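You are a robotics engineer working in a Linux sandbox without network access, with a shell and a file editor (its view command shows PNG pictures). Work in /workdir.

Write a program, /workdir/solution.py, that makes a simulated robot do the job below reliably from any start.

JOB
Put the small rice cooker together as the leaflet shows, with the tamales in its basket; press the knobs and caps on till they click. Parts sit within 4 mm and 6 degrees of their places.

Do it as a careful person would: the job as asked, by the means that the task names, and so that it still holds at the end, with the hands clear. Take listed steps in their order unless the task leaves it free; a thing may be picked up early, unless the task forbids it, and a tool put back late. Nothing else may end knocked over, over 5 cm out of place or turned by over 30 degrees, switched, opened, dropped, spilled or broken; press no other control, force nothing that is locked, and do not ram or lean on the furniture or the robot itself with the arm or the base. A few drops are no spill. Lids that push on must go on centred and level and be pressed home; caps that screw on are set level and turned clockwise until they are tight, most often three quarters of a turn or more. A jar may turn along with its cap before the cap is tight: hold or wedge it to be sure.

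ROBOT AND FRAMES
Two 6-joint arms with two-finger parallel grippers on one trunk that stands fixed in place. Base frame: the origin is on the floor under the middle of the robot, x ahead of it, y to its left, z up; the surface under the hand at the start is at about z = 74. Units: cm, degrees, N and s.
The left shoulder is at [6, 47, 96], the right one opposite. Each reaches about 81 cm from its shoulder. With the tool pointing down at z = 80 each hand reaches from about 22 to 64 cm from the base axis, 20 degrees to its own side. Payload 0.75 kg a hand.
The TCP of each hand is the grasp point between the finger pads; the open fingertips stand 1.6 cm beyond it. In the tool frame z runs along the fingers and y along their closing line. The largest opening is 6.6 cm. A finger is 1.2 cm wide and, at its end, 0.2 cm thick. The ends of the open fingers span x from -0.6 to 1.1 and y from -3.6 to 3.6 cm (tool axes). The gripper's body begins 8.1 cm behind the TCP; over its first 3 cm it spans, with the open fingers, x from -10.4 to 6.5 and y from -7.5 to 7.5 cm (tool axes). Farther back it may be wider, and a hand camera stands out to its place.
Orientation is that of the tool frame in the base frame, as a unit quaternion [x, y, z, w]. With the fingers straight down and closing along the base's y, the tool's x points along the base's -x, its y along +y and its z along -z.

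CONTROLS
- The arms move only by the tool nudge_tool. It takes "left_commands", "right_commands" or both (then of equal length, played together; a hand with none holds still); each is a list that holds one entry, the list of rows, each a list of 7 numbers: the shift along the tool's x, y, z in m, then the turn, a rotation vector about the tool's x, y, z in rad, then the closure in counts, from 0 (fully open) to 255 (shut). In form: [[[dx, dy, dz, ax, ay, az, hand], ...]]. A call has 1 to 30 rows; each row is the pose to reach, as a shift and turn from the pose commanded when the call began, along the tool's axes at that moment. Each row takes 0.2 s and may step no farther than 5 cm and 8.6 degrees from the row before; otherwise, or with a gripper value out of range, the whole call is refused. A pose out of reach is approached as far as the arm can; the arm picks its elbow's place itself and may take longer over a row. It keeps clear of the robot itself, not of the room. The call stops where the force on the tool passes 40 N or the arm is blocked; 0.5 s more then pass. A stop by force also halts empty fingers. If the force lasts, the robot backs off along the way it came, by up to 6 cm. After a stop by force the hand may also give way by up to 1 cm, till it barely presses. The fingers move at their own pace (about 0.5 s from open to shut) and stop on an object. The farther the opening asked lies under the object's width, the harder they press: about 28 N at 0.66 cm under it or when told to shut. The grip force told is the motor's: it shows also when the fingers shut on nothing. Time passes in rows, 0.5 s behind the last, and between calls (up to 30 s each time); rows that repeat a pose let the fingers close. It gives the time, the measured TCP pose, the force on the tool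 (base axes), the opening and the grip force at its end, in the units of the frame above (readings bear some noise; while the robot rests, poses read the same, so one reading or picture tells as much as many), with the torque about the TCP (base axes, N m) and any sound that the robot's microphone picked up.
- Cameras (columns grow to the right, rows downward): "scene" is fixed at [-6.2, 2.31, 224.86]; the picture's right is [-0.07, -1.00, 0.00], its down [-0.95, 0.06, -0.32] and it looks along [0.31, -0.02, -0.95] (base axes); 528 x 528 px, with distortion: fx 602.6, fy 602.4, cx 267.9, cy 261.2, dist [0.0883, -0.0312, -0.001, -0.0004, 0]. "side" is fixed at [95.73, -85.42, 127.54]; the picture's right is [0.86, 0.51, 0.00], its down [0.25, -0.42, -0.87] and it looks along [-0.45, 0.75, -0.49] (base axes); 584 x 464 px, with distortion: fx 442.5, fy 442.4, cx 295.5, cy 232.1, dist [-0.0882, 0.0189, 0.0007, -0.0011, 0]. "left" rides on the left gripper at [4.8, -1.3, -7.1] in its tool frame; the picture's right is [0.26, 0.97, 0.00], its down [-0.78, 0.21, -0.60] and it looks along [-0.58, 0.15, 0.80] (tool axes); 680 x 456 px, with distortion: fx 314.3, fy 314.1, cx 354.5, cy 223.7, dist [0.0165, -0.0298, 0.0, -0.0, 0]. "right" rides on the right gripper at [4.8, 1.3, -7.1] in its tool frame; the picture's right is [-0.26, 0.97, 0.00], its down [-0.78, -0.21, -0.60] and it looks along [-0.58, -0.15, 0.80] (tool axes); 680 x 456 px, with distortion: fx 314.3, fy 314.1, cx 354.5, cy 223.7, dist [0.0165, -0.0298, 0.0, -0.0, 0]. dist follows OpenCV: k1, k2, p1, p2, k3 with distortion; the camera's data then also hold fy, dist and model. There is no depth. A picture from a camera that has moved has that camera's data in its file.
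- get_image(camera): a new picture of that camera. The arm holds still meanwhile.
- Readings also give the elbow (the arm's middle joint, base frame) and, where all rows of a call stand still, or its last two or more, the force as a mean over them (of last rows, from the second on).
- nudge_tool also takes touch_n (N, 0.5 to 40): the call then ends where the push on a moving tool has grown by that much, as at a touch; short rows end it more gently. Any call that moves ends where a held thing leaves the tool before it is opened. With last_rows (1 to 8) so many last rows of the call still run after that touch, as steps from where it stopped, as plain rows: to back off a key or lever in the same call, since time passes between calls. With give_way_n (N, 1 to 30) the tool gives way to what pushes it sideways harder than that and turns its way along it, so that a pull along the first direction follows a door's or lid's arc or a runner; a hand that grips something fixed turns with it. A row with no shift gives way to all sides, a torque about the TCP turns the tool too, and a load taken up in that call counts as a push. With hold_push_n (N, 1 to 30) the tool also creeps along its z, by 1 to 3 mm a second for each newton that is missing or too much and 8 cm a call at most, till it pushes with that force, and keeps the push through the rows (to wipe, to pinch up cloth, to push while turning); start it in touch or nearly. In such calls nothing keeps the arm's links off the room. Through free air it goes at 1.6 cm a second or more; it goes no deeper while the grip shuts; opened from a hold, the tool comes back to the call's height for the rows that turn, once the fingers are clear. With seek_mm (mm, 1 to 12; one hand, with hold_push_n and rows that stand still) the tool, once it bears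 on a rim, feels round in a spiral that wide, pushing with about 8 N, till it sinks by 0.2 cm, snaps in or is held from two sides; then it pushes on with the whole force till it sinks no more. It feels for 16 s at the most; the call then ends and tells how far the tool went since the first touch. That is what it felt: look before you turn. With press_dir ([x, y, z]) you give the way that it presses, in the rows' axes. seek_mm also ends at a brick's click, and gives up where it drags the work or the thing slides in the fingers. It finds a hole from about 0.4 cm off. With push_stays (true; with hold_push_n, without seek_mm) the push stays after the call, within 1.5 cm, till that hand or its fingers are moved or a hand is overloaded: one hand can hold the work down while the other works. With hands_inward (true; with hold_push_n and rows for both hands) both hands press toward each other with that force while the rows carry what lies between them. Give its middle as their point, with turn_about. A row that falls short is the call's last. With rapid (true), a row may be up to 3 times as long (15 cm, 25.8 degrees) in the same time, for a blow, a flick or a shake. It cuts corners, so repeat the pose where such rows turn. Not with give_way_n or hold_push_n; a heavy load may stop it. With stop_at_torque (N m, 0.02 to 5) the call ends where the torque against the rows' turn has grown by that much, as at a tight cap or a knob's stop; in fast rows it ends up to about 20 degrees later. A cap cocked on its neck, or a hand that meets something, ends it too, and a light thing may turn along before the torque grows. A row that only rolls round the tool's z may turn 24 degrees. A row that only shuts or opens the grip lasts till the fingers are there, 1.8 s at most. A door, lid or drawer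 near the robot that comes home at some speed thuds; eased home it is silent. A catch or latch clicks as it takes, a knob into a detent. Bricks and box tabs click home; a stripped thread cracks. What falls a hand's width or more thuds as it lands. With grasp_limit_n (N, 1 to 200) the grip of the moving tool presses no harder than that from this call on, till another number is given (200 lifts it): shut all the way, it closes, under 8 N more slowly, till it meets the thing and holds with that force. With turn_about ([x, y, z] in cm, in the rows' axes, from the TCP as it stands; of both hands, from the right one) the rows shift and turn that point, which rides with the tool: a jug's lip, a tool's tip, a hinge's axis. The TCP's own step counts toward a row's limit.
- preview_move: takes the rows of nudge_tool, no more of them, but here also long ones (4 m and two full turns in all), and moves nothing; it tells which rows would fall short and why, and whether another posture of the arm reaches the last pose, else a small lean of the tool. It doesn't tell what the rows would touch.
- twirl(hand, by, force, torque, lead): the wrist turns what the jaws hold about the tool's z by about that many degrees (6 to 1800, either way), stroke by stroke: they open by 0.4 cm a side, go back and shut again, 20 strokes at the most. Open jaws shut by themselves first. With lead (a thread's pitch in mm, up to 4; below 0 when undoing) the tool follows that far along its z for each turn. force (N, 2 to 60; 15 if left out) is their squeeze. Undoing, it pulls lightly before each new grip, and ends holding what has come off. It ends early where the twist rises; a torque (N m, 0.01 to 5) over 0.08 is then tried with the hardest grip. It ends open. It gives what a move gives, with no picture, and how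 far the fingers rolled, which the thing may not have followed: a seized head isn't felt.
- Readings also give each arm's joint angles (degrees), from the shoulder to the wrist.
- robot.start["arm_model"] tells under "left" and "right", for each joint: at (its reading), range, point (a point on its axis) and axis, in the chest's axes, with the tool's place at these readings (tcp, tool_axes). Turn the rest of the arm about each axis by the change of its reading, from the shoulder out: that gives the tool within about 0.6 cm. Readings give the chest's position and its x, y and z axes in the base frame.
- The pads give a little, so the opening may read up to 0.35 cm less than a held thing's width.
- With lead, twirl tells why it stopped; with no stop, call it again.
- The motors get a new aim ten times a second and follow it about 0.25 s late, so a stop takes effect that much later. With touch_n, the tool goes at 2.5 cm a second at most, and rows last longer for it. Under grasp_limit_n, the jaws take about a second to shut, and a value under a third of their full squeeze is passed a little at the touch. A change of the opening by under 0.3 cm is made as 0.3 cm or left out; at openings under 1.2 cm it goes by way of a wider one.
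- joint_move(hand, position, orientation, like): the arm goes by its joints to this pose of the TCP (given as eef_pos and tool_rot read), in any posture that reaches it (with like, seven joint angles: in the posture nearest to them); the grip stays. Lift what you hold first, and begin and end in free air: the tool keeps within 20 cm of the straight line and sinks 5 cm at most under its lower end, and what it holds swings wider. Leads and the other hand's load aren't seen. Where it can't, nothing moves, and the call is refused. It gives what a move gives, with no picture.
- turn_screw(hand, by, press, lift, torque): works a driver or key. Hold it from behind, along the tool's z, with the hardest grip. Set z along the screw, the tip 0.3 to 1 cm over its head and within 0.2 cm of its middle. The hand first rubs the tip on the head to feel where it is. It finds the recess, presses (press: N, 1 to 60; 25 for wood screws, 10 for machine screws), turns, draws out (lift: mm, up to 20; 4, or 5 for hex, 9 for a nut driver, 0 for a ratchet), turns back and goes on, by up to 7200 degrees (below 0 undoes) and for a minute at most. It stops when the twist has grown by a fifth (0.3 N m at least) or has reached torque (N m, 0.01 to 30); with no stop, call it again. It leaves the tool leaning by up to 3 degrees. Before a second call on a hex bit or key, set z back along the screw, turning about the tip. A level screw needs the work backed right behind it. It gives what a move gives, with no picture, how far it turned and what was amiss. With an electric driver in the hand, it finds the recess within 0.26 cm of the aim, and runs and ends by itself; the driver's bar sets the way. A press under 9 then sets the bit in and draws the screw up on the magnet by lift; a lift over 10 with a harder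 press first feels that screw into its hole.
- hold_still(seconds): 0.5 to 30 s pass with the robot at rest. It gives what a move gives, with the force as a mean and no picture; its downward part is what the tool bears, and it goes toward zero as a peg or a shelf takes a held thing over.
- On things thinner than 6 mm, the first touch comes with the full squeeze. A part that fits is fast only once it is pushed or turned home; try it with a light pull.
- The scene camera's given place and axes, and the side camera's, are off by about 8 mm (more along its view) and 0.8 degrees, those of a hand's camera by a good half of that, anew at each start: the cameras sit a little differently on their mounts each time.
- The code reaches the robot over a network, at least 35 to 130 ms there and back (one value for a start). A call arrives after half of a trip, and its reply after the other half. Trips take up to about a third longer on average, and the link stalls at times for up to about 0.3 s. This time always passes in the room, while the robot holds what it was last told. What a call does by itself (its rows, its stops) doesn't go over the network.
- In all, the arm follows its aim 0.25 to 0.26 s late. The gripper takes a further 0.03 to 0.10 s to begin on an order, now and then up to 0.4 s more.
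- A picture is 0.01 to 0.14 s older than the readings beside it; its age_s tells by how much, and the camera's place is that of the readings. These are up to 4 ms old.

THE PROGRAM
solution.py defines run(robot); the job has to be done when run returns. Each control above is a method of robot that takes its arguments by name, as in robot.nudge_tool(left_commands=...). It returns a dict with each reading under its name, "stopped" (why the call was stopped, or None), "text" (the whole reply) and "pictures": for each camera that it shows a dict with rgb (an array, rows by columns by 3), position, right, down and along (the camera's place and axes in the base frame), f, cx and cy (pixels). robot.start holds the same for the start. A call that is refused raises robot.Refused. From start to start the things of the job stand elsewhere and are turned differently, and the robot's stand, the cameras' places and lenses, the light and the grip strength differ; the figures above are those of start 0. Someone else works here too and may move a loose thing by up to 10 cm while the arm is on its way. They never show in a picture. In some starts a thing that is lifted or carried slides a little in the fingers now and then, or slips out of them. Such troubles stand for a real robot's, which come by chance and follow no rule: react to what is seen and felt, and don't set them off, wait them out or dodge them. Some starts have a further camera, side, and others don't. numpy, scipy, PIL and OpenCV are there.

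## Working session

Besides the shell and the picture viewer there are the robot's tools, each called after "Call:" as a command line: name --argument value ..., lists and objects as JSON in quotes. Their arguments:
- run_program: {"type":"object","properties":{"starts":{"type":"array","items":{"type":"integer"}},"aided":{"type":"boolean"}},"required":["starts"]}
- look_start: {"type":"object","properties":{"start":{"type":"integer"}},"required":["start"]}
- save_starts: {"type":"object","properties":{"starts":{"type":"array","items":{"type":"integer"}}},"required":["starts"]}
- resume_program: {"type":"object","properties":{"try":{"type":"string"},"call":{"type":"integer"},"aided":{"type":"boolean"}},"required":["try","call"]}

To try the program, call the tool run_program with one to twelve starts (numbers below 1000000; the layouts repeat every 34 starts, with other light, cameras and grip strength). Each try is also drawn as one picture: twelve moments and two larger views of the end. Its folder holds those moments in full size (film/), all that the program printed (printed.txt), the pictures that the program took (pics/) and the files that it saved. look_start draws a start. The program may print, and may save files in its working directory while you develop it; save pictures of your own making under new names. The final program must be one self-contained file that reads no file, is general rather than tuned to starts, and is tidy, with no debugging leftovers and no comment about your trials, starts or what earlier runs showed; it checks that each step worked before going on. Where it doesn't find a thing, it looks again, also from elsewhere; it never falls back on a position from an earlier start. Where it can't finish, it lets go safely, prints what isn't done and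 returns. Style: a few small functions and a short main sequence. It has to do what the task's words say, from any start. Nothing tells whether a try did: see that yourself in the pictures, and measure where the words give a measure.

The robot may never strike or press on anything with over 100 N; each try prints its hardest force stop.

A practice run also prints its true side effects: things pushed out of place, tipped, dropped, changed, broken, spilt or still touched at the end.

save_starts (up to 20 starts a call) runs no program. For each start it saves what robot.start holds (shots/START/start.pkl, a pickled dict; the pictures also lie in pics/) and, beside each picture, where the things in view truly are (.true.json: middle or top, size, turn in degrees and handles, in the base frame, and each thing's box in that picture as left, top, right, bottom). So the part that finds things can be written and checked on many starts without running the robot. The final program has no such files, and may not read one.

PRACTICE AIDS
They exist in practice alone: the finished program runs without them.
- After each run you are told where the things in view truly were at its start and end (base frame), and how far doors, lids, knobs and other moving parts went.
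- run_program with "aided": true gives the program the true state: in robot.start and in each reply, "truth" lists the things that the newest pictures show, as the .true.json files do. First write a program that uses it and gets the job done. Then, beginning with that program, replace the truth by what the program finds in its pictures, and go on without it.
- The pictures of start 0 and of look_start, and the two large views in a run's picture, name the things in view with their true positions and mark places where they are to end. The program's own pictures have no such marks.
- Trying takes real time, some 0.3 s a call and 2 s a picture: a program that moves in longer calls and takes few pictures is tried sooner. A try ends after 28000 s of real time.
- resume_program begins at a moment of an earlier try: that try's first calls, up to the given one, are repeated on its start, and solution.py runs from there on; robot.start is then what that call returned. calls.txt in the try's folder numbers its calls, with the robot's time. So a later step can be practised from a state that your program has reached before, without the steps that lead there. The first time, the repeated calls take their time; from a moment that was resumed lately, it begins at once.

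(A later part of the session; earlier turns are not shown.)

```bash
cd /workdir; cat src/a_geometry.py src/b_shapes.py src/c_vision.py
```

```text
"""Assembles the small rice cooker. Units are cm, degrees and N; poses are 4 x 4 matrices."""
import contextlib
import functools
import itertools
from collections import Counter, namedtuple

import cv2
import numpy as np
from scipy.sparse.csgraph import dijkstra
from scipy.spatial.transform import Rotation

# ---------------------------------------------------------------- geometry

EX, EY, EZ = np.eye(3)
TABLE = 74.0


class Trouble(Exception):
    """A step did not work out."""


def unit(v):
    return v / np.maximum(np.linalg.norm(v, axis=-1, keepdims=True), 1e-9)


def frame(position=(0, 0, 0), rotation=np.eye(3)):
    pose = np.zeros(np.broadcast_shapes(np.shape(position)[:-1], np.shape(rotation)[:-2]) + (4, 4))
    pose[..., :3, :3], pose[..., :3, 3], pose[..., 3, 3] = rotation, position, 1
    return pose


def inv(pose):
    return np.linalg.inv(pose)


def apply(pose, points):
    """The points in the pose's parent frame; a stack of poses gives a stack of results."""
    origin = pose[:3, 3] if pose.ndim == 2 else pose[..., None, :3, 3]
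    return np.asarray(points, float) @ np.swapaxes(pose[..., :3, :3], -1, -2) + origin


def turn(axis, degrees):
    """Rotation matrices about a unit axis."""
    a = np.radians(degrees)[..., None, None]
    cross = np.cross(np.eye(3), axis)
    return np.eye(3) + np.sin(a) * cross + (1 - np.cos(a)) * (cross @ cross)


def upright(position, yaw=0.0):
    return frame(position, turn(EZ, yaw))


def angle(a, b):
    return np.degrees(np.arccos(np.clip(np.sum(unit(a) * unit(b), -1), -1, 1)))


def heading(v):
    return np.degrees(np.arctan2(v[..., 1], v[..., 0]))


def wrap(degrees, period=360):
    return (degrees + period / 2) % period - period / 2


def shifted(pose, by):
    return frame(pose[..., :3, 3] + by, pose[..., :3, :3])


def twisted(pose, twist):
    """The pose after a shift and a turn (rad) about its own origin, both in its parent's axes."""
    return frame(pose[:3, 3] + twist[:3], Rotation.from_rotvec(twist[3:]).as_matrix() @ pose[:3, :3])


def twist_between(a, b):
    return np.r_[b[:3, 3] - a[:3, 3], Rotation.from_matrix(b[:3, :3] @ a[:3, :3].T).as_rotvec()]


def spread(position, degrees):
    """Standard deviations of a twist, from numbers or triples."""
    return np.r_[np.broadcast_to(position, 3), np.radians(np.broadcast_to(degrees, 3))]
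# ---------------------------------------------------------------- shapes

class Shape:
    """A union of tubes and boxes, with samples along the edges that a camera can see."""

    def __init__(self):
        self.tubes, self.boxes, self.edges = [], [], np.zeros((0, 12))

    def edge(self, points, tangents, normals, rounding, swing=45, crease=0.5):
        """Edge samples: the surface normal swings by +-swing about `normals`, round `points`."""
        columns = np.broadcast_arrays(points, tangents, normals, [rounding, np.radians(swing), crease])
        self.edges = np.vstack([self.edges, np.hstack(columns)])
        return self

    def line(self, a, b, count, normal, rounding=0.0, swing=0, crease=1):
        return self.edge(np.linspace(a, b, count + 2)[1:-1], unit(np.subtract(b, a)), normal, rounding, swing, crease)

    def rim(self, radius, z, out, up, rounding=0.08, at=(0, 0), crease=0.5):
        radial = turn(EZ, np.arange(0, 360, 12 if radius < 3 else 4)) @ EX
        points = radial * (radius - out * rounding) + [*at, z - up * rounding]
        return self.edge(points, np.cross(EZ, radial), unit(out * radial + up * EZ), rounding,
                         45 if out and up else 90, crease)

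    def tube(self, radius, z0, z1, bore=0, at=(0, 0), rounding=0.08, rims=True):
        self.tubes.append((*at, z0, z1, radius, bore, 0.06 + 0.3 * rounding))
        self.line((*at, z0), (*at, z1), int(np.clip(3 * (z1 - z0), 1, 14)), EX, radius, 180, 0)
        if rims:
            self.rim(radius, z0, 1, -1, rounding, at).rim(radius, z1, 1, 1, rounding, at)
        if rims and bore:
            self.rim(bore, z1, -1, 1, rounding, at)
        return self

    def box(self, centre, half, rounding):
        self.boxes.append((*centre, *half, rounding))
        core = np.array(half) - rounding
        for i, along in enumerate(np.eye(3)):
            u, v = np.roll(along, 1), np.roll(along, 2)
            for side in (u + v, u - v, v - u, -u - v):
                self.line(centre + (side - along) * core, centre + (side + along) * core, min(int(4 * half[i]) + 1, 14),
                          unit(side), rounding, 45, 0.3 * (rounding < 0.5))
        return self

    def outline(self, eye):
        """Points, tangents, outward normals and weights of the edges that face the eye."""
        p, t, m = self.edges[:, :3], self.edges[:, 3:6], self.edges[:, 6:9]
        rounding, swing, crease = self.edges[:, 9:].T
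        sight = eye - p
        sight -= np.sum(sight * t, 1)[:, None] * t
        sine = np.minimum(rounding / (np.linalg.norm(sight, axis=1) + 1e-6), 1)[:, None]
        sight = unit(sight)
        aside = np.sqrt(1 - sine ** 2) * np.cross(t, sight)
        normals = np.array([sine * sight + aside, sine * sight - aside, m])
        weight = 1.0 * (np.sum(normals * m, 2) >= np.cos(swing))
        weight[2] = crease * (np.sum(sight * m, 1) > np.sin(swing))
        k, i = np.nonzero(weight)
        return p[i] + rounding[i, None] * normals[k, i], t[i], normals[k, i], weight[k, i]

    def hides(self, points, eye):
        """Which of the points this shape hides from the eye."""
        ray = eye - points
        ray[np.abs(ray) < 1e-9] = 1e-9
        hidden = np.zeros(len(points), bool)
        for x, y, z0, z1, radius, bore, slack in self.tubes:
            span = np.sort((np.array([[z0 + slack], [z1 - slack]]) - points[:, 2]) / ray[:, 2], 0).clip(0, 1)
            start, way = points[:, :2] - (x, y), ray[:, :2]
            nearest = np.clip(-np.sum(start * way, 1) / np.sum(way * way, 1), *span)
            r = np.linalg.norm(start + np.array([nearest, *span])[..., None] * way, axis=2)
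            hidden |= (span[1] > span[0]) & (r[0] < radius - slack) & (r[1:].max(0) > bore + slack * (bore > 0))
        for box in np.array(self.boxes):
            half = box[3:6] - 0.06 - 0.45 * box[6]
            span = np.sort([(box[:3] - half - points) / ray, (box[:3] + half - points) / ray], 0)
            hidden |= span[0].max(1).clip(0) < span[1].min(1).clip(None, 1)
        return hidden

    def hulls(self):
        """The corner points of each convex piece."""
        ring, corners = turn(EZ, np.arange(0, 360, 20)) @ EX, np.array(list(itertools.product((-1, 1), repeat=3)))
        return ([np.vstack([ring * radius + [x, y, z] for z in (z0, z1)]) for x, y, z0, z1, radius, *_ in self.tubes]
                + [box[:3] + corners * box[3:6] for box in np.array(self.boxes)])

    def corners(self):
        return np.vstack(self.hulls())

    def skin(self):
        """Centres and radii of small balls along the edges."""
        edges = self.edges[self.edges[:, 9] < 1][::2]
        return edges[:, :3], edges[:, 9]

    def distance(self, points):
        """Signed distance of the points from the shape; narrow bores count as filled."""
        best = np.full(len(points), np.inf)
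        cores = [(np.abs(points - box[:3]) - box[3:6] + box[6], box[6]) for box in np.array(self.boxes)]
        for x, y, z0, z1, radius, bore, _ in self.tubes:
            r = np.hypot(points[:, 0] - x, points[:, 1] - y)
            across = np.maximum(r - radius, bore - r) if bore > 3 else r - radius
            cores.append((np.c_[across, np.maximum(z0 - points[:, 2], points[:, 2] - z1)], 0))
        for gap, rounding in cores:
            best = np.minimum(best, np.linalg.norm(gap.clip(0), axis=1) + gap.max(1).clip(None, 0) - rounding)
        return best


def body_shape():
    """Origin under the axis; x to the right as seen from the console, y to the back."""
    shape = Shape().tube(9.2, 1.7, 11.5, 7.85, rims=False).tube(8.87, 0, 3.3, rims=False)
    shape.rim(9.19, 11.53, 1, 1, 0.02, crease=0.2).rim(7.86, 11.5, -1, 1, 0.05, crease=0).rim(7.85, 11.35, 1, 1, 0.01)
    shape.rim(9.2, 1.7, 1, -1, 0.3).rim(8.87, 0, 1, -1, 0.05).box((0, -10.5, 2.02), (5.0, 4.5, 2.02), 0.6)
    for x in (-2.6, 2.6):
        shape.tube(0.4, 4.0, 4.9, at=(x, -12.9), rounding=0.05)
    return shape.tube(2.37, 7.25, 8.4, 1.87, (-9.3, -8.4), 0.06).tube(2.06, 7.25, 8.4, 1.57, (9.3, -8.4), 0.06)


def pot_shape():
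    shape = Shape().tube(7.55, 0, 9.4, 7.3, rims=False).rim(7.5, 0.05, 1, -1, 0.3).rim(7.44, 9.44, 0, 1, 0.1)
    shape.tubes.append((0, 0, 0, 0.3, 7.5, 0, 0.08))
    return shape


def basket_shape():
    shape = Shape().tube(8.38, 0.82, 5.0, 8.12, rims=False).tube(8.2, 0.6, 1.2, rims=False)
    for y, half in ((2.12, 4.95), (-2.12, 4.95), (6.36, 3.5), (-6.36, 3.5)):
        shape.box((0, y, 1.435), (half, 0.18, 0.235), 0.02)
    return shape.rim(8.38, 0.83, 1, -1).rim(8.245, 5.0, 0, 1, 0.125).rim(8.1, 1.22, -1, 1, 0.01)


def outer_lid_shape():
    shape = Shape().tube(8.94, 0.03, 2.4, rounding=0.15).tube(1.7, 2.4, 4.0, 0.9)
    return shape.tube(1.0, 2.4, 3.6, 0.57, (5.5, 0)).rim(0.5, 2.4, -1, 1, 0.02, (-5.5, 0), 1)


def tamale_shape():
    shape = Shape().box((0, 0, 1.14), (4.0, 1.39, 1.14), 0.74)
    for corner in np.array(list(itertools.product((-1, 1), repeat=3))):
        tangents = turn(unit(corner), np.arange(0, 180, 15)) @ unit(np.cross(corner, EZ))
        shape.edge(corner * [3.26, 0.65, 0.4] + 1.14 * EZ, tangents, unit(corner), 0.74, 40, 0)
    return shape


def paddle_shape():
    shape = Shape().tube(0.9, 0, 10.2)
    shape.boxes += [(0, 0, 13.3, 2.4, 0.3, 1.9, 0.2), (0, 0, 13.3, 1.3, 0.3, 3.55, 0.2)]
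    radial = turn(EY, np.arange(-150, 151, 7.5)) @ EZ
    outward = unit(radial / [2.6, 1, 3.7])
    for face in (EY, -EY):
        shape.edge(radial * [2.55, 0, 3.65] + 13.3 * EZ + 0.25 * face, np.cross(EY, outward), unit(outward + face), 0.05)
    return shape


def leaflet_shape():
    """The sheet, with the room that its stand takes behind it."""
    shape, corners = Shape(), np.array([(0, -21.1, 0), (0, 21.1, 0), (0, 21.1, 30), (0, -21.1, 30)])
    shape.boxes.append((7, 0, 15, 7, 22.3, 15, 0.2))
    for a, b in zip(corners, np.roll(corners, 1, 0)):
        shape.line(a, b, 30, unit(a + b - 30 * EZ), 0.01, 90, 0)
    return shape


def finger_edges(opening):
    """The sharp edges of both fingers in the tool frame."""
    shape, tip, heel = Shape(), (0.88, 0, 1.64), (-0.12, 0, 1.64)
    for side in (1, -1):
        for a, b, count in ((tip, heel, 6), (heel, (-2.12, 0.55, -4), 20), ((0.88, 0.2, 1.64), (1.72, 1.97, -2.5), 20)):
            a, b = (np.add(p, opening / 2 * EY) * [1, side, 1] for p in (a, b))
            shape.line(a, b, count, unit([4.8, 0, -7.1] - a))
    return shape


def finger_hulls(opening):
    """Corner points of the convex pieces of both fingers in the tool frame."""
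    blade = [(x, y, 1.64) for x in (-0.12, 0.88) for y in (0, 0.2)]
    blade += [(1.95, 0.5, -3.6), (1.9, 2.35, -3.3), (-2.55, 0.65, -5.2), (-2.55, 2.5, -5.2)]
    knuckle = [(x, y, z) for y in (0.55, 2.5) for x, z in ((1.9, -3.4), (2.4, -4.2), (2.45, -5), (1.9, -5.6), (-2.5, -5.2))]
    return [np.add(piece, opening / 2 * EY) * [1, side, 1] for side in (1, -1) for piece in (blade, knuckle)]


SHAPES = {
    "body": body_shape(), "pot": pot_shape(), "basket": basket_shape(), "outer lid": outer_lid_shape(),
    "inner lid": Shape().tube(8.42, 0.77, 0.98, rounding=0.05).tube(0.8, 1.0, 4.2).tube(0.53, 4.2, 5.2),
    "drip cup": Shape().tube(2.29, 3.18, 4.8, 1.65).tube(1.68, 0, 3.18),
    "paddle holder": Shape().tube(1.99, 4.45, 6.1, 1.13).tube(1.42, 0, 4.45),
    "float valve": Shape().tube(0.79, 1.22, 2.7).tube(0.4, 0, 1.22, rounding=0.04),
    "lid knob": Shape().tube(1.9, 0, 1.79).rim(1.05, 2.2, 1, 1, 0.02),
    "vent cap": Shape().tube(1.45, 0, 1.7, rounding=0.12),
    "timer knob": Shape().tube(1.35, 0, 1.8, rounding=0.12),
    "button cap": Shape().tube(1.05, 0, 1.6, rounding=0.12),
    "tamale": tamale_shape(), "paddle": paddle_shape(), "leaflet": leaflet_shape(),
    "paddle socket": Shape().tube(1.5, 0, 3.45, 0.92), "valve socket": Shape().tube(1.02, 0, 1.0, 0.45),
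}
# ---------------------------------------------------------------- pictures

GAMMA = 2.2
WOOD = (188, 154, 114)
BLUER = np.float32([-0.15, -0.32, 0.94])


def table_grid(cell, low=(22, -68), high=(84, 68)):
    x, y = np.meshgrid(np.arange(low[0], high[0], cell), np.arange(low[1], high[1], cell))
    return np.dstack([x, y, np.full_like(x, TABLE + 0.2, float)])


def sample(image, pixels):
    flat = np.float32(pixels).reshape(len(pixels), -1, 2)
    values = cv2.remap(image, flat, None, cv2.INTER_LINEAR, borderMode=cv2.BORDER_REPLICATE)
    return values.reshape(pixels.shape[:-1] + image.shape[2:])


def slopes(rgb):
    """Fine and coarse slopes in linear light, yellow against blue stressed, with gains that even out dark and bright."""
    layers = []
    for blur, boost in ((0.7, 40), (2.5, 100)):
        tone = cv2.GaussianBlur(np.float32(rgb / 255) ** GAMMA, (0, 0), blur)
        level = cv2.blur(tone.mean(2), (3, 3)) ** (1 / GAMMA) + 0.02
        gain = boost / (level + 0.2) / (GAMMA * level ** (GAMMA - 1))
        tone += 2 * (tone @ BLUER)[..., None] * BLUER
        layers.append([cv2.Sobel(tone, cv2.CV_32F, *order, scale=1 / 8) for order in ((1, 0), (0, 1))] + [gain])
    return layers


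def camera_pose(picture):
    axes = np.array([picture["right"], picture["down"], picture["along"]], float).T
    return frame(picture["position"], Rotation.from_matrix(axes).as_matrix())


class View:
    """One picture, with the camera that took it."""

    def __init__(self, picture, camera):
        self.rgb, self.camera, self.pose = picture["rgb"], camera, camera.pose
        self.focal = np.array([picture["f"], picture.get("fy", picture["f"])])
        self.centre = np.array([picture["cx"], picture["cy"]])
        self.dist = np.array(picture.get("dist", np.zeros(5)), float)
        self.free = np.ones(self.rgb.shape[:2], np.uint8)
        self.layers = slopes(self.rgb)

    def without(self, hulls, margin):
        """The picture's free part less the convex hulls of these point sets."""
        covered = np.zeros_like(self.free)
        for points in hulls:
            if np.all((points - self.pose[:3, 3]) @ self.pose[:3, 2] > -1):
                cv2.fillConvexPoly(covered, cv2.convexHull(np.int32(self.project(points).clip(-3000, 3000))), 1)
        return self.free * (1 - cv2.dilate(covered, np.ones((2 * margin + 1,) * 2, np.uint8)))

    def cover(self, centres, radii):
        """Takes the balls out of the picture's free part."""
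        offsets = centres - self.pose[:3, 3]
        depth, distance = offsets @ self.pose[:3, 2], np.linalg.norm(offsets, axis=1)
        ahead = depth > 0.5 * distance
        sizes = (self.focal[0] * radii * distance)[ahead] / depth[ahead] ** 2 + 3
        for pixel, size in zip(self.project(centres[ahead]), sizes):
            cv2.circle(self.free, np.int32(pixel), int(size), 0, -1)

    def fineness(self, thing):
        """How much wider than usual the thing's edges scatter in this picture, because it is near."""
        nearest = np.linalg.norm(apply(thing.pose, thing.shape.corners) - self.pose[:3, 3], axis=1).min()
        return float(np.clip(self.focal[0] / nearest / 22, 1, 2))

    def colours(self):
        """Lightness, redness and blueness of each pixel, as log ratios to those of the wooden table."""
        pixels = self.project(table_grid(1.5).reshape(-1, 3))
        seen = np.float32(sample(self.rgb, np.vstack([pixels[self.shows(pixels)], self.centre])))
        seen = seen[(seen[:, 2] < 0.78 * seen[:, 0]) & (seen[:, 0] > seen[:, 1]) & (seen[:, 0] > 60)]
        log = np.log((self.rgb + np.float32(8)) / (np.median(np.vstack([seen, WOOD]), 0) + 8))
        return np.float32(np.dstack([log.mean(2), log[..., 0] - log[..., 1], log[..., 2] - log[..., 1]]))

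    def project(self, points):
        local = (points - self.pose[:3, 3]) @ self.pose[:3, :3]
        xy = local[..., :2] / np.maximum(local[..., 2:], 0.05)
        x, y = xy[..., :1], xy[..., 1:]
        k1, k2, p1, p2, k3 = self.dist
        r2 = np.minimum(x * x + y * y, 2.2)
        xy = xy * (1 + r2 * (k1 + r2 * (k2 + r2 * k3)) + 2 * p1 * y + 2 * p2 * x) + r2 * [p2, p1]
        return xy * self.focal + self.centre

    def shows(self, pixels):
        size = np.array(self.free.shape[::-1])
        cell = np.clip(pixels, 0, size - 1).astype(int)
        return np.all((pixels > 2) & (pixels < size - 3), -1) & (self.free[cell[..., 1], cell[..., 0]] > 0)

    def edginess(self, pixels, normals, coarse=False):
        """Strength (0..1) of an edge across the normals at pixels (samples, places, 2), and the raw slope."""
        gx, gy, gain = (sample(layer, pixels) for layer in self.layers[int(coarse)])
        nx, ny = normals[:, None, :1], normals[:, None, 1:]
        across = np.linalg.norm(gx * nx + gy * ny, axis=2)
        excess = ((across - 1.5 * np.linalg.norm(gy * nx - gx * ny, axis=2)) * gain - 0.15).clip(0)
        return excess / (excess + 1.2), across

    def outline(self, thing, others):
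        """Points, pixels, outward pixel normals and weights of the thing's visible edges."""
        eye, pose = self.pose[:3, 3], thing.pose
        points, tangents, normals, weight = thing.shape.outline(apply(inv(pose), eye))
        points, ahead, outward = (apply(pose, points + 0.02 * d) for d in (0, tangents, normals))
        pixels = self.project(points)
        keep = self.shows(pixels)
        for other in [thing] + [other for other in others if other is not thing]:
            if keep.any():
                local = inv(other.pose)
                keep[keep] = ~other.shape.hides(apply(local, points[keep]), apply(local, eye))
        points, pixels = points[keep], pixels[keep]
        across = unit(self.project(ahead[keep]) - pixels)[:, ::-1] * [1, -1]
        across *= np.where(np.sum(across * (self.project(outward[keep]) - pixels), 1) < 0, -1, 1)[:, None]
        return points, pixels, across, weight[keep]

    def peaks(self, pixels, normals, reach):
        """Offsets and strengths of the picture's edges along each normal."""
        steps = np.arange(-np.ceil(reach) - 1, np.ceil(reach) + 2)
        strength, slope = self.edginess(pixels[:, None] + steps[:, None] * normals[:, None], normals)
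        before, here, after = slope[:, :-2], slope[:, 1:-1], slope[:, 2:]
        peak = (here > before) & (here >= after)
        offsets = steps[1:-1] + peak * 0.5 * (after - before) / np.maximum(2 * here - before - after, 1e-6)
        return offsets, strength[:, 1:-1] * peak

    def support(self, thing, others, reach=1.5):
        """The share of the thing's visible outline that lies on edges, and how much outline there is."""
        _, pixels, normals, weight = self.outline(thing, others)
        if len(pixels) < 4:
            return 0.0, 0.0
        reach *= self.fineness(thing)
        offsets, strength = self.peaks(pixels, normals, reach)
        return weight @ (strength * (np.abs(offsets) < reach)).max(1) / weight.sum(), weight.sum()

    def best_shift(self, pixels, normals, weight, reach):
        """The shift in pixels that lays an outline best on the picture's edges."""
        pick = np.linspace(0, len(pixels) - 1, min(len(pixels), 200)).astype(int)
        steps = np.linspace(-reach, reach, 51)
        shifts = np.stack(np.meshgrid(steps, steps), -1).reshape(-1, 2)
        places = pixels[pick, None] + shifts
        strength = np.where(self.shows(places), self.edginess(places, normals[pick], reach > 25)[0], 0.15)
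        score = cv2.GaussianBlur((weight[pick] @ strength).reshape(51, 51), (0, 0), 1.0).ravel()
        return shifts[np.argmax(score * (1 - 0.15 * np.sum(shifts ** 2, 1) / reach ** 2))]
```

```bash
cd /workdir; cat src/d_belief.py src/e_arm.py
```

```text
# ---------------------------------------------------------------- what is where, and how surely

class Node:
    """A pose relative to a parent node, or to the base frame."""

    def __init__(self, local, parent=None):
        self.local, self.parent = local, parent

    @property
    def pose(self):
        return self.parent.pose @ self.local if self.parent else self.local

    def rides_on(self, node):
        return self is node or bool(self.parent and self.parent.rides_on(node))

    def motions(self):
        """The twists, in the parent's axes, that go with the node's six unknowns."""
        return np.eye(6)

    def correct(self, step):
        self.local = twisted(self.local, step)


class Thing(Node):
    def __init__(self, name, local, parent=None, shape=None):
        super().__init__(local, parent)
        self.name, self.shape = name, shape or SHAPES[name]
        self.step, self.placings, self.clicked, self.failures = None, 0, False, []


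class Belief:
    """A Kalman filter over nodes, fed by fitting outlines to the edges in pictures."""

    def __init__(self):
        self.slots, self.cov, self.random = {}, np.zeros((0, 0)), np.random.default_rng(0)

    def doubt(self, node, deviations, keep=0.0):
        """Makes the node uncertain by six deviations, or by rows of twists; `keep` is the share of the old error that stays."""
        if node not in self.slots:
            self.slots[node] = slice(len(self.cov), len(self.cov) + 6)
            self.cov = np.pad(self.cov, (0, 6))
        slot = self.slots[node]
        self.cov[slot] *= keep
        self.cov[:, slot] *= keep
        twists = np.diag(deviations) if np.ndim(deviations) == 1 else np.array(deviations)
        self.cov[slot, slot] += twists.T @ twists
        return node

    def save(self):
        return self.cov.copy(), [(node, dict(vars(node))) for node in self.slots]

    def restore(self, saved):
        self.cov = saved[0].copy()
        for node, state in saved[1]:
            vars(node).update(state)

    def correct(self, step):
        for node, slot in self.slots.items():
            node.correct(step[slot])

    def jacobian(self, node):
        """How the node twists about the base frame's origin for each unknown."""
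        result = np.zeros((6, len(self.cov)))
        while node:
            if node in self.slots:
                own = np.kron(np.eye(2), node.parent.pose[:3, :3] if node.parent else np.eye(3)) @ node.motions()
                own[:3] += np.cross(node.pose[:3, 3], own[3:].T).T
                result[:, self.slots[node]] = own
            node = node.parent
        return result

    def pixel_jacobian(self, view, thing, points, normals):
        """How far the thing's points move along the pixel normals for each unknown."""
        pixels = view.project(points)
        slope = np.stack([np.sum((view.project(points + 0.01 * d) - pixels) * normals, 1) for d in np.eye(3)], 1) / 0.01
        return np.hstack([slope, np.cross(points, slope)]) @ (self.jacobian(thing) - self.jacobian(view.camera))

    def update(self, jacobian, residual, deviations):
        spreads = jacobian @ self.cov @ jacobian.T + np.diag(np.square(deviations))
        gain = np.linalg.solve(spreads, jacobian @ self.cov).T
        self.correct(gain @ residual)
        self.cov = self.cov - gain @ spreads @ gain.T

    def level(self, node, height):
        """Takes in that the node stands level on its parent, at this height."""
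        residual = np.array([height - node.local[2, 3], node.local[1, 2], -node.local[0, 2]])
        self.update(np.eye(len(self.cov))[self.slots[node]][2:5], residual, spread(0.03, 0.15)[2:5])

    def follow(self, views):
        for view in views:
            if view.camera in self.slots:
                view.pose = view.camera.pose

    def lock(self, view, thing, others):
        """Looks for the thing as widely as it is uncertain, and moves the belief there."""
        self.follow([view])
        points, pixels, normals, weight = view.outline(thing, others)
        if len(points) > 15:
            jacobian = self.pixel_jacobian(view, thing, np.tile(points.mean(0), (2, 1)), np.eye(2))
            reach = min(3 * np.linalg.eigvalsh(jacobian @ self.cov @ jacobian.T).max() ** 0.5, 110)
            if reach > 6:
                self.update(jacobian, view.best_shift(pixels, normals, weight, reach), [1 + 0.04 * reach] * 2)
                self.follow([view])

    def measure(self, views, things, others, reach):
        """For all outline samples: their jacobian, their weight, and the edges (offsets, strengths) within reach."""
        self.follow(views)
        rows = []
        for view, thing in itertools.product(views, things):
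            points, pixels, normals, weight = view.outline(thing, others)
            if len(points) > 3:
                scale = view.focal[0] / np.linalg.norm(points - view.pose[:3, 3], axis=1)
                weight = weight / (1 + weight.sum() / 100) / (1 + (scale / 20) ** 2)
                rows.append((self.pixel_jacobian(view, thing, points, normals), weight, *view.peaks(pixels, normals, reach)))
        return [np.concatenate(column) for column in zip(*rows)]

    def grope(self, views, things, others, reach=30):
        """The step, of very many within the doubt, that lays most of the things' outlines on edges."""
        found = self.measure(views, things, others, reach)
        if not found:
            return 0.0
        jacobian, weight, _, strength = found
        root = np.linalg.cholesky(self.cov)
        left, sizes, right = np.linalg.svd(jacobian @ root, full_matrices=False)
        ways, rows = (left * sizes)[:, :12], np.arange(len(weight))
        nearby = np.lib.stride_tricks.sliding_window_view(np.pad(strength ** 2, ((0, 0), (10, 10))), 19, 1)
        trials = 1.2 * self.random.normal(size=(6000, ways.shape[1]))
        for width in (4, 3, 2.3, 1.8, 1.4, 1.2):
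            profile = (nearby * np.exp(-0.5 * np.square(np.arange(-9, 10) / width))).max(2)
            cells = np.rint(trials @ ways.T).astype(int).clip(-reach - 1, reach + 1) + reach + 1
            score = 400 * profile[rows, cells] @ weight / (weight.sum() + 10) - 0.5 * np.sum(trials ** 2, 1)
            best = trials[np.argsort(-score)[:200]]
            jitter = np.minimum(0.35 * width / (ways.std(0) + 1e-6), 0.5) * self.random.normal(size=(15, *best.shape))
            trials = np.vstack([best, *(best + jitter)])
        return root @ right[:12].T @ best[0]

    def fit(self, views, things, others, reaches=(6, 3, 2), moved=0.0):
        """Lays the things' outlines on the edges that lie within reach (pixels) of them, after a first step."""
        prior = information = np.linalg.inv(self.cov)
        moved = moved + np.zeros(len(prior))
        self.correct(moved)
        for reach in reaches:
            found = self.measure(views, things, others, reach)
            if not found:
                break
            jacobian, weight, offsets, strength = found
            step = np.zeros(len(prior))
            for width in reach * np.array([0.5, 0.45, 0.4, 0.35, 0.3, 0.27]):
                likely = strength * np.exp(-0.5 * ((offsets - (jacobian @ step)[:, None]) / width) ** 2)
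                total = likely.sum(1) + 1e-9
                trust = weight * total / (total + 0.15) / (2 * width ** 2 + 2)
                information = (jacobian.T * trust) @ jacobian + prior
                pull = jacobian.T @ (trust * (likely * offsets).sum(1) / total) - prior @ moved
                step = np.linalg.solve(information, pull)
            self.correct(step)
            moved += step
        self.cov = np.linalg.inv(information)
        self.follow(views)
# ---------------------------------------------------------------- arms

UPPER_ARM, FOREARM, HAND = 30.59, 30.0, 20.0
JOINT_AXES = (EZ, EY, EY, EZ, EY, EZ)
JOINT_RANGE = np.array([[-170, -85, 12, -171, 12, -171], [170, 81, 162, 171, 124, 171]])
STIFFNESS = np.array([160, 240, 300, 55, 110, 50])  # N m per rad
WIDEST = 6.59
PAD = np.array([0.35, 0, 1.0])


def links(q):
    """The frames of the six joints and of the tool, relative to the shoulder, for stacks of joint angles."""
    frames = [np.eye(4)]
    for i, (axis, length) in enumerate(zip(JOINT_AXES, (0, 0, UPPER_ARM, FOREARM, 0, 0))):
        frames.append(frames[-1] @ frame(length * EZ, turn(axis, q[..., i])))
    return frames[1:] + [frames[-1] @ frame(HAND * EZ)]


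def joint_angles(tool):
    """The elbow-up joint angles for stacks of tool poses relative to the shoulder; NaN beyond reach."""
    wrist = tool[..., :3, 3] - HAND * tool[..., :3, 2]
    span = np.linalg.norm(wrist, axis=-1)
    span = np.where((span < UPPER_ARM + FOREARM) & (span > 5), span, np.nan)
    lift = np.degrees(np.arccos((UPPER_ARM ** 2 + span ** 2 - FOREARM ** 2) / (2 * UPPER_ARM * span)))
    elbow = np.degrees(np.arccos((span ** 2 - UPPER_ARM ** 2 - FOREARM ** 2) / (2 * UPPER_ARM * FOREARM)))
    waist, shoulder = heading(wrist), angle(wrist, EZ) - lift
    hand = turn(EY, -shoulder - elbow) @ turn(EZ, -waist) @ tool[..., :3, :3]
    return np.stack([waist, shoulder, elbow, heading(hand[..., 2]), angle(hand[..., 2], EZ),
                     heading(hand[..., 2, :] * [-1, 1, 1])], -1)


def pointing(azimuth, tilt, roll=0.0):
    """A tool rotation whose fingers lean from straight down toward the azimuth, the camera beneath them."""
    return turn(EZ, azimuth) @ turn(EY, np.subtract(180, tilt)) @ turn(EZ, roll)


def lead(q, drift):
    """How far the command has to lead each joint against its sag, and its friction in the way it drifts."""
    out = UPPER_ARM * np.sin(np.radians(q[1])) + FOREARM * np.sin(np.radians(q[1] + q[2]))
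    sag = np.array([0, 0.044 * out - 0.7, 0.45, 0, 0.3, 0])
    friction = np.array([0.14, 0.023 * out, 0.35, 0.25, 0.25, 0.2])
    return friction * drift - sag


def hand_balls(opening, side):
    """Rows of x, y, z and radius that cover the hand in the tool frame, with some room round its bulky parts."""
    balls = [(5.5, -1.45 * side, -7.8, 1.75), (4.3, -side, -10.2, 2)] + [(0, 0, z, 3.8) for z in (-12.5, -15, -18)]
    balls += [(x, y, -9, 1.8) for x in (-0.7, 0.7) for y in np.linspace(-6.4, 6.4, 7)]
    balls += [(x, y, z, 2.2) for x in (-9, -6.5) for y in (-1, 1) for z in (-11, -13)]
    for finger in (1, -1):
        balls += [(x, finger * (opening / 2 + 1.5), z, 1.25) for x in (-1.4, 1.4) for z in (-4.6, -6.6)]
        for up in (0.1, 0.7, 1.5, 2.4, 3.5, 4.8):
            radius = 0.1 + 0.167 * up
            balls += [(x, finger * (opening / 2 + 0.1 + 0.263 * up), 1.64 - up, radius + 0.04 * up)
                      for x in (radius - 0.12 - 0.355 * up, 0.88 + 0.204 * up - radius)]
    return np.array(balls)


class Joints(Node):
    """The way from shoulder to tool; its unknowns are the offsets of the joints' readings."""

    def __init__(self, parent):
        self.parent, self.read, self.offsets = parent, np.zeros(6), np.zeros(6)

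    @property
    def local(self):
        return links(self.read + self.offsets)[-1]

    def motions(self):
        *joints, tool = links(self.read + self.offsets)
        axes = [joint[:3, :3] @ axis for joint, axis in zip(joints, JOINT_AXES)]
        return np.array([np.r_[np.cross(a, tool[:3, 3] - joint[:3, 3]), a] for joint, a in zip(joints, axes)]).T

    def correct(self, step):
        self.offsets = self.offsets + np.degrees(step)


class Arm:
    """One arm with its hand and camera. Poses are true ones; joint angles are as the motors read them."""

    def __init__(self, robot, belief, name):
        self.robot, self.belief, self.name, self.side = robot, belief, name, 1 if name == "left" else -1
        self.shoulder = frame(np.add(robot.start["chest position"], (6, 47 * self.side, 0)))
        self.base = belief.doubt(Node(self.shoulder), spread(0.9, (0.25, 0.25, 0.01)))
        self.joints = belief.doubt(Joints(self.base), np.radians([1.2, 1.2, 1.5, 3, 3, 3]))
        self.tool = belief.doubt(Node(np.eye(4), self.joints), spread(0.1, 0.25))
        self.pinch = belief.doubt(Node(frame(PAD), self.tool), spread(0.1, 1))
        self.drift, self.bias, self.grip, self.reply = np.zeros(6), np.zeros(6), 0, robot.start
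        self.partner, self.held, self.grasp, self.clicked, self.snags = None, None, None, False, 0
        self.joints.read = self.arrived = joint_angles(inv(self.shoulder) @ self.read_pose())
        mount = inv(self.read_pose()) @ camera_pose(robot.start["pictures"][name])
        self.camera = belief.doubt(Node(mount, self.tool), spread(0.5, 0.3))

    def reading(self, what):
        return self.reply[f"{self.name}_{what}"]

    def read_pose(self):
        return frame(self.reading("eef_pos"), Rotation.from_quat(self.reading("tool_rot")).as_matrix())

    @property
    def q(self):
        return self.joints.read

    def stand(self, q):
        """Takes note of new joint angles; the small error that the arm's model leaves fades as it moves."""
        keep = np.exp(-np.abs(q - self.q) @ [1, 1, 1, 0.4, 0.4, 0.3] / 60)
        self.joints.read = q
        self.tool.local = twisted(np.eye(4), keep * twist_between(np.eye(4), self.tool.local))
        self.belief.doubt(self.tool, spread(0.1, 0.25) * np.sqrt(1.01 - keep ** 2), keep)

    def solve(self, poses):
        return joint_angles(inv(self.base.pose) @ poses @ inv(self.tool.local)) - self.joints.offsets

    def pose_at(self, q):
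        return self.base.pose @ links(q + self.joints.offsets)[-1] @ self.tool.local

    def balls(self, q, opening):
        """Centres and radii of balls that cover the arm, for stacks of joint angles."""
        frames, hand = links(q + self.joints.offsets), hand_balls(opening, self.side)
        shoulder, elbow, wrist, tool = (self.base.pose @ frames[i] for i in (1, 2, 4, 6))
        steps = np.linspace(0, 1, 8)[:, None]
        limbs = [a[..., None, :3, 3] * (1 - steps) + b[..., None, :3, 3] * steps for a, b in ((shoulder, elbow), (elbow, wrist))]
        return np.concatenate([apply(tool @ self.tool.local, hand[:, :3]), *limbs], -2), np.r_[hand[:, 3], [6] * 8, [4.5] * 8]

    def send(self, poses, **options):
        """One call through command poses that are given relative to the present command."""
        rows = [[*(pose[:3, 3] / 100), *Rotation.from_matrix(pose[:3, :3]).as_rotvec(), self.grip] for pose in poses]
        try:
            reply = self.robot.nudge_tool(**{f"{self.name}_commands": [np.array(rows, float).tolist()]}, **options)
        except self.robot.Refused as refusal:
            raise Trouble(f"the {self.name} arm refused: {refusal}") from refusal
        for arm in (self, self.partner):
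            arm.reply = reply
            q = joint_angles(inv(arm.shoulder) @ arm.read_pose())
            if not np.isnan(q).any():
                arm.stand(q)
        self.arrived = self.q
        self.clicked |= any(sound in str(self.reply.get("heard")) for sound in ("snap", "click"))
        if self.reply.get("heard"):  # DBG
            note("heard", self.reply["heard"])  # DBG
        if self.reply["stopped"]:
            self.drift, self.bias = np.zeros(6), np.zeros(6)
            raise Trouble(f"the {self.name} arm was stopped: {self.reply['stopped']}")

    def command(self, commands, pace):
        """Moves the command through these joint angles, the first being the present ones."""
        poses = links(evenly(np.array(commands), pace))[-1]
        for first in range(0, len(poses) - 1, 29):
            part = inv(poses[first]) @ poses[first + 1:first + 30]
            self.send([*part, part[-1]])

    def go(self, path, pace=1.0):
        """Goes through the joint angles of the path, leading each joint by its friction."""
        commands = [self.arrived + lead(self.arrived, self.drift)]
        for before, q in zip([self.q, *path], path):
            self.drift = np.clip(self.drift + (q - before) / 0.04, -1, 1)
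            commands += [before + lead(before, self.drift), q + lead(q, self.drift)]
        self.command(commands, pace)

    def push(self, force):
        """Bends the soft joints so that the pads press straight down with this force on what bears them."""
        motions = self.joints.motions()
        lever = motions[:3] + np.cross(motions[3:].T, self.joints.local[:3, :3] @ PAD).T
        before, self.bias = self.bias, np.degrees(-force * lever[2] / 100 / STIFFNESS)
        self.command([self.q + before, self.q + self.bias], 0.35)

    def line(self, goal):
        """The joint angles along a straight way to a pose."""
        start = self.tool.pose
        twist = twist_between(start, goal)
        count = int(np.linalg.norm(twist * [1, 1, 1, 15, 15, 15])) + 1
        path = self.solve(np.array([twisted(start, twist * (i + 1) / count) for i in range(count)]))
        if not np.all((path > JOINT_RANGE[0] - 4) & (path < JOINT_RANGE[1] + 3)):
            raise Trouble(f"the {self.name} arm cannot reach there")
        return path

    def move(self, goal, pace=0.35):
        self.go(self.line(goal), pace)

    def lag(self, goal):
        """From where the pads would be at the goal to where they are."""
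        return apply(self.tool.pose, PAD) - apply(goal, PAD)

    def set_fingers(self, opening, **options):
        self.grip = float(np.clip(255 * (1 - opening / WIDEST), 0, 255))
        for _ in range(3):
            with contextlib.suppress(Trouble):
                return self.send([np.eye(4)] * 2, **options)

    @property
    def opening(self):
        return self.reading("opening")


def evenly(path, pace):
    """Joint angles along the path, a row apart, with a soft start and end."""
    path = np.concatenate([np.linspace(a, b, 6, endpoint=False) for a, b in zip(path, path[1:])] + [path[-1:]])
    poses = links(path)[-1]
    shift = np.linalg.norm(np.diff(poses[:, :3, 3], axis=0), axis=1)
    swing = Rotation.from_matrix((inv(poses[:-1]) @ poses[1:])[:, :3, :3]).magnitude()
    way = np.r_[0, np.cumsum(np.maximum(shift / 4.0, np.degrees(swing) / 7.5) / pace + 1e-9)]
    speed = np.convolve(np.ones(int(way[-1]) + 1), np.ones(1 if way[-1] < 1 else 3))
    marks = np.r_[0, np.cumsum(speed)] / speed.sum() * way[-1]
    return np.stack([np.interp(marks, way, joint) for joint in path.T], 1)
```

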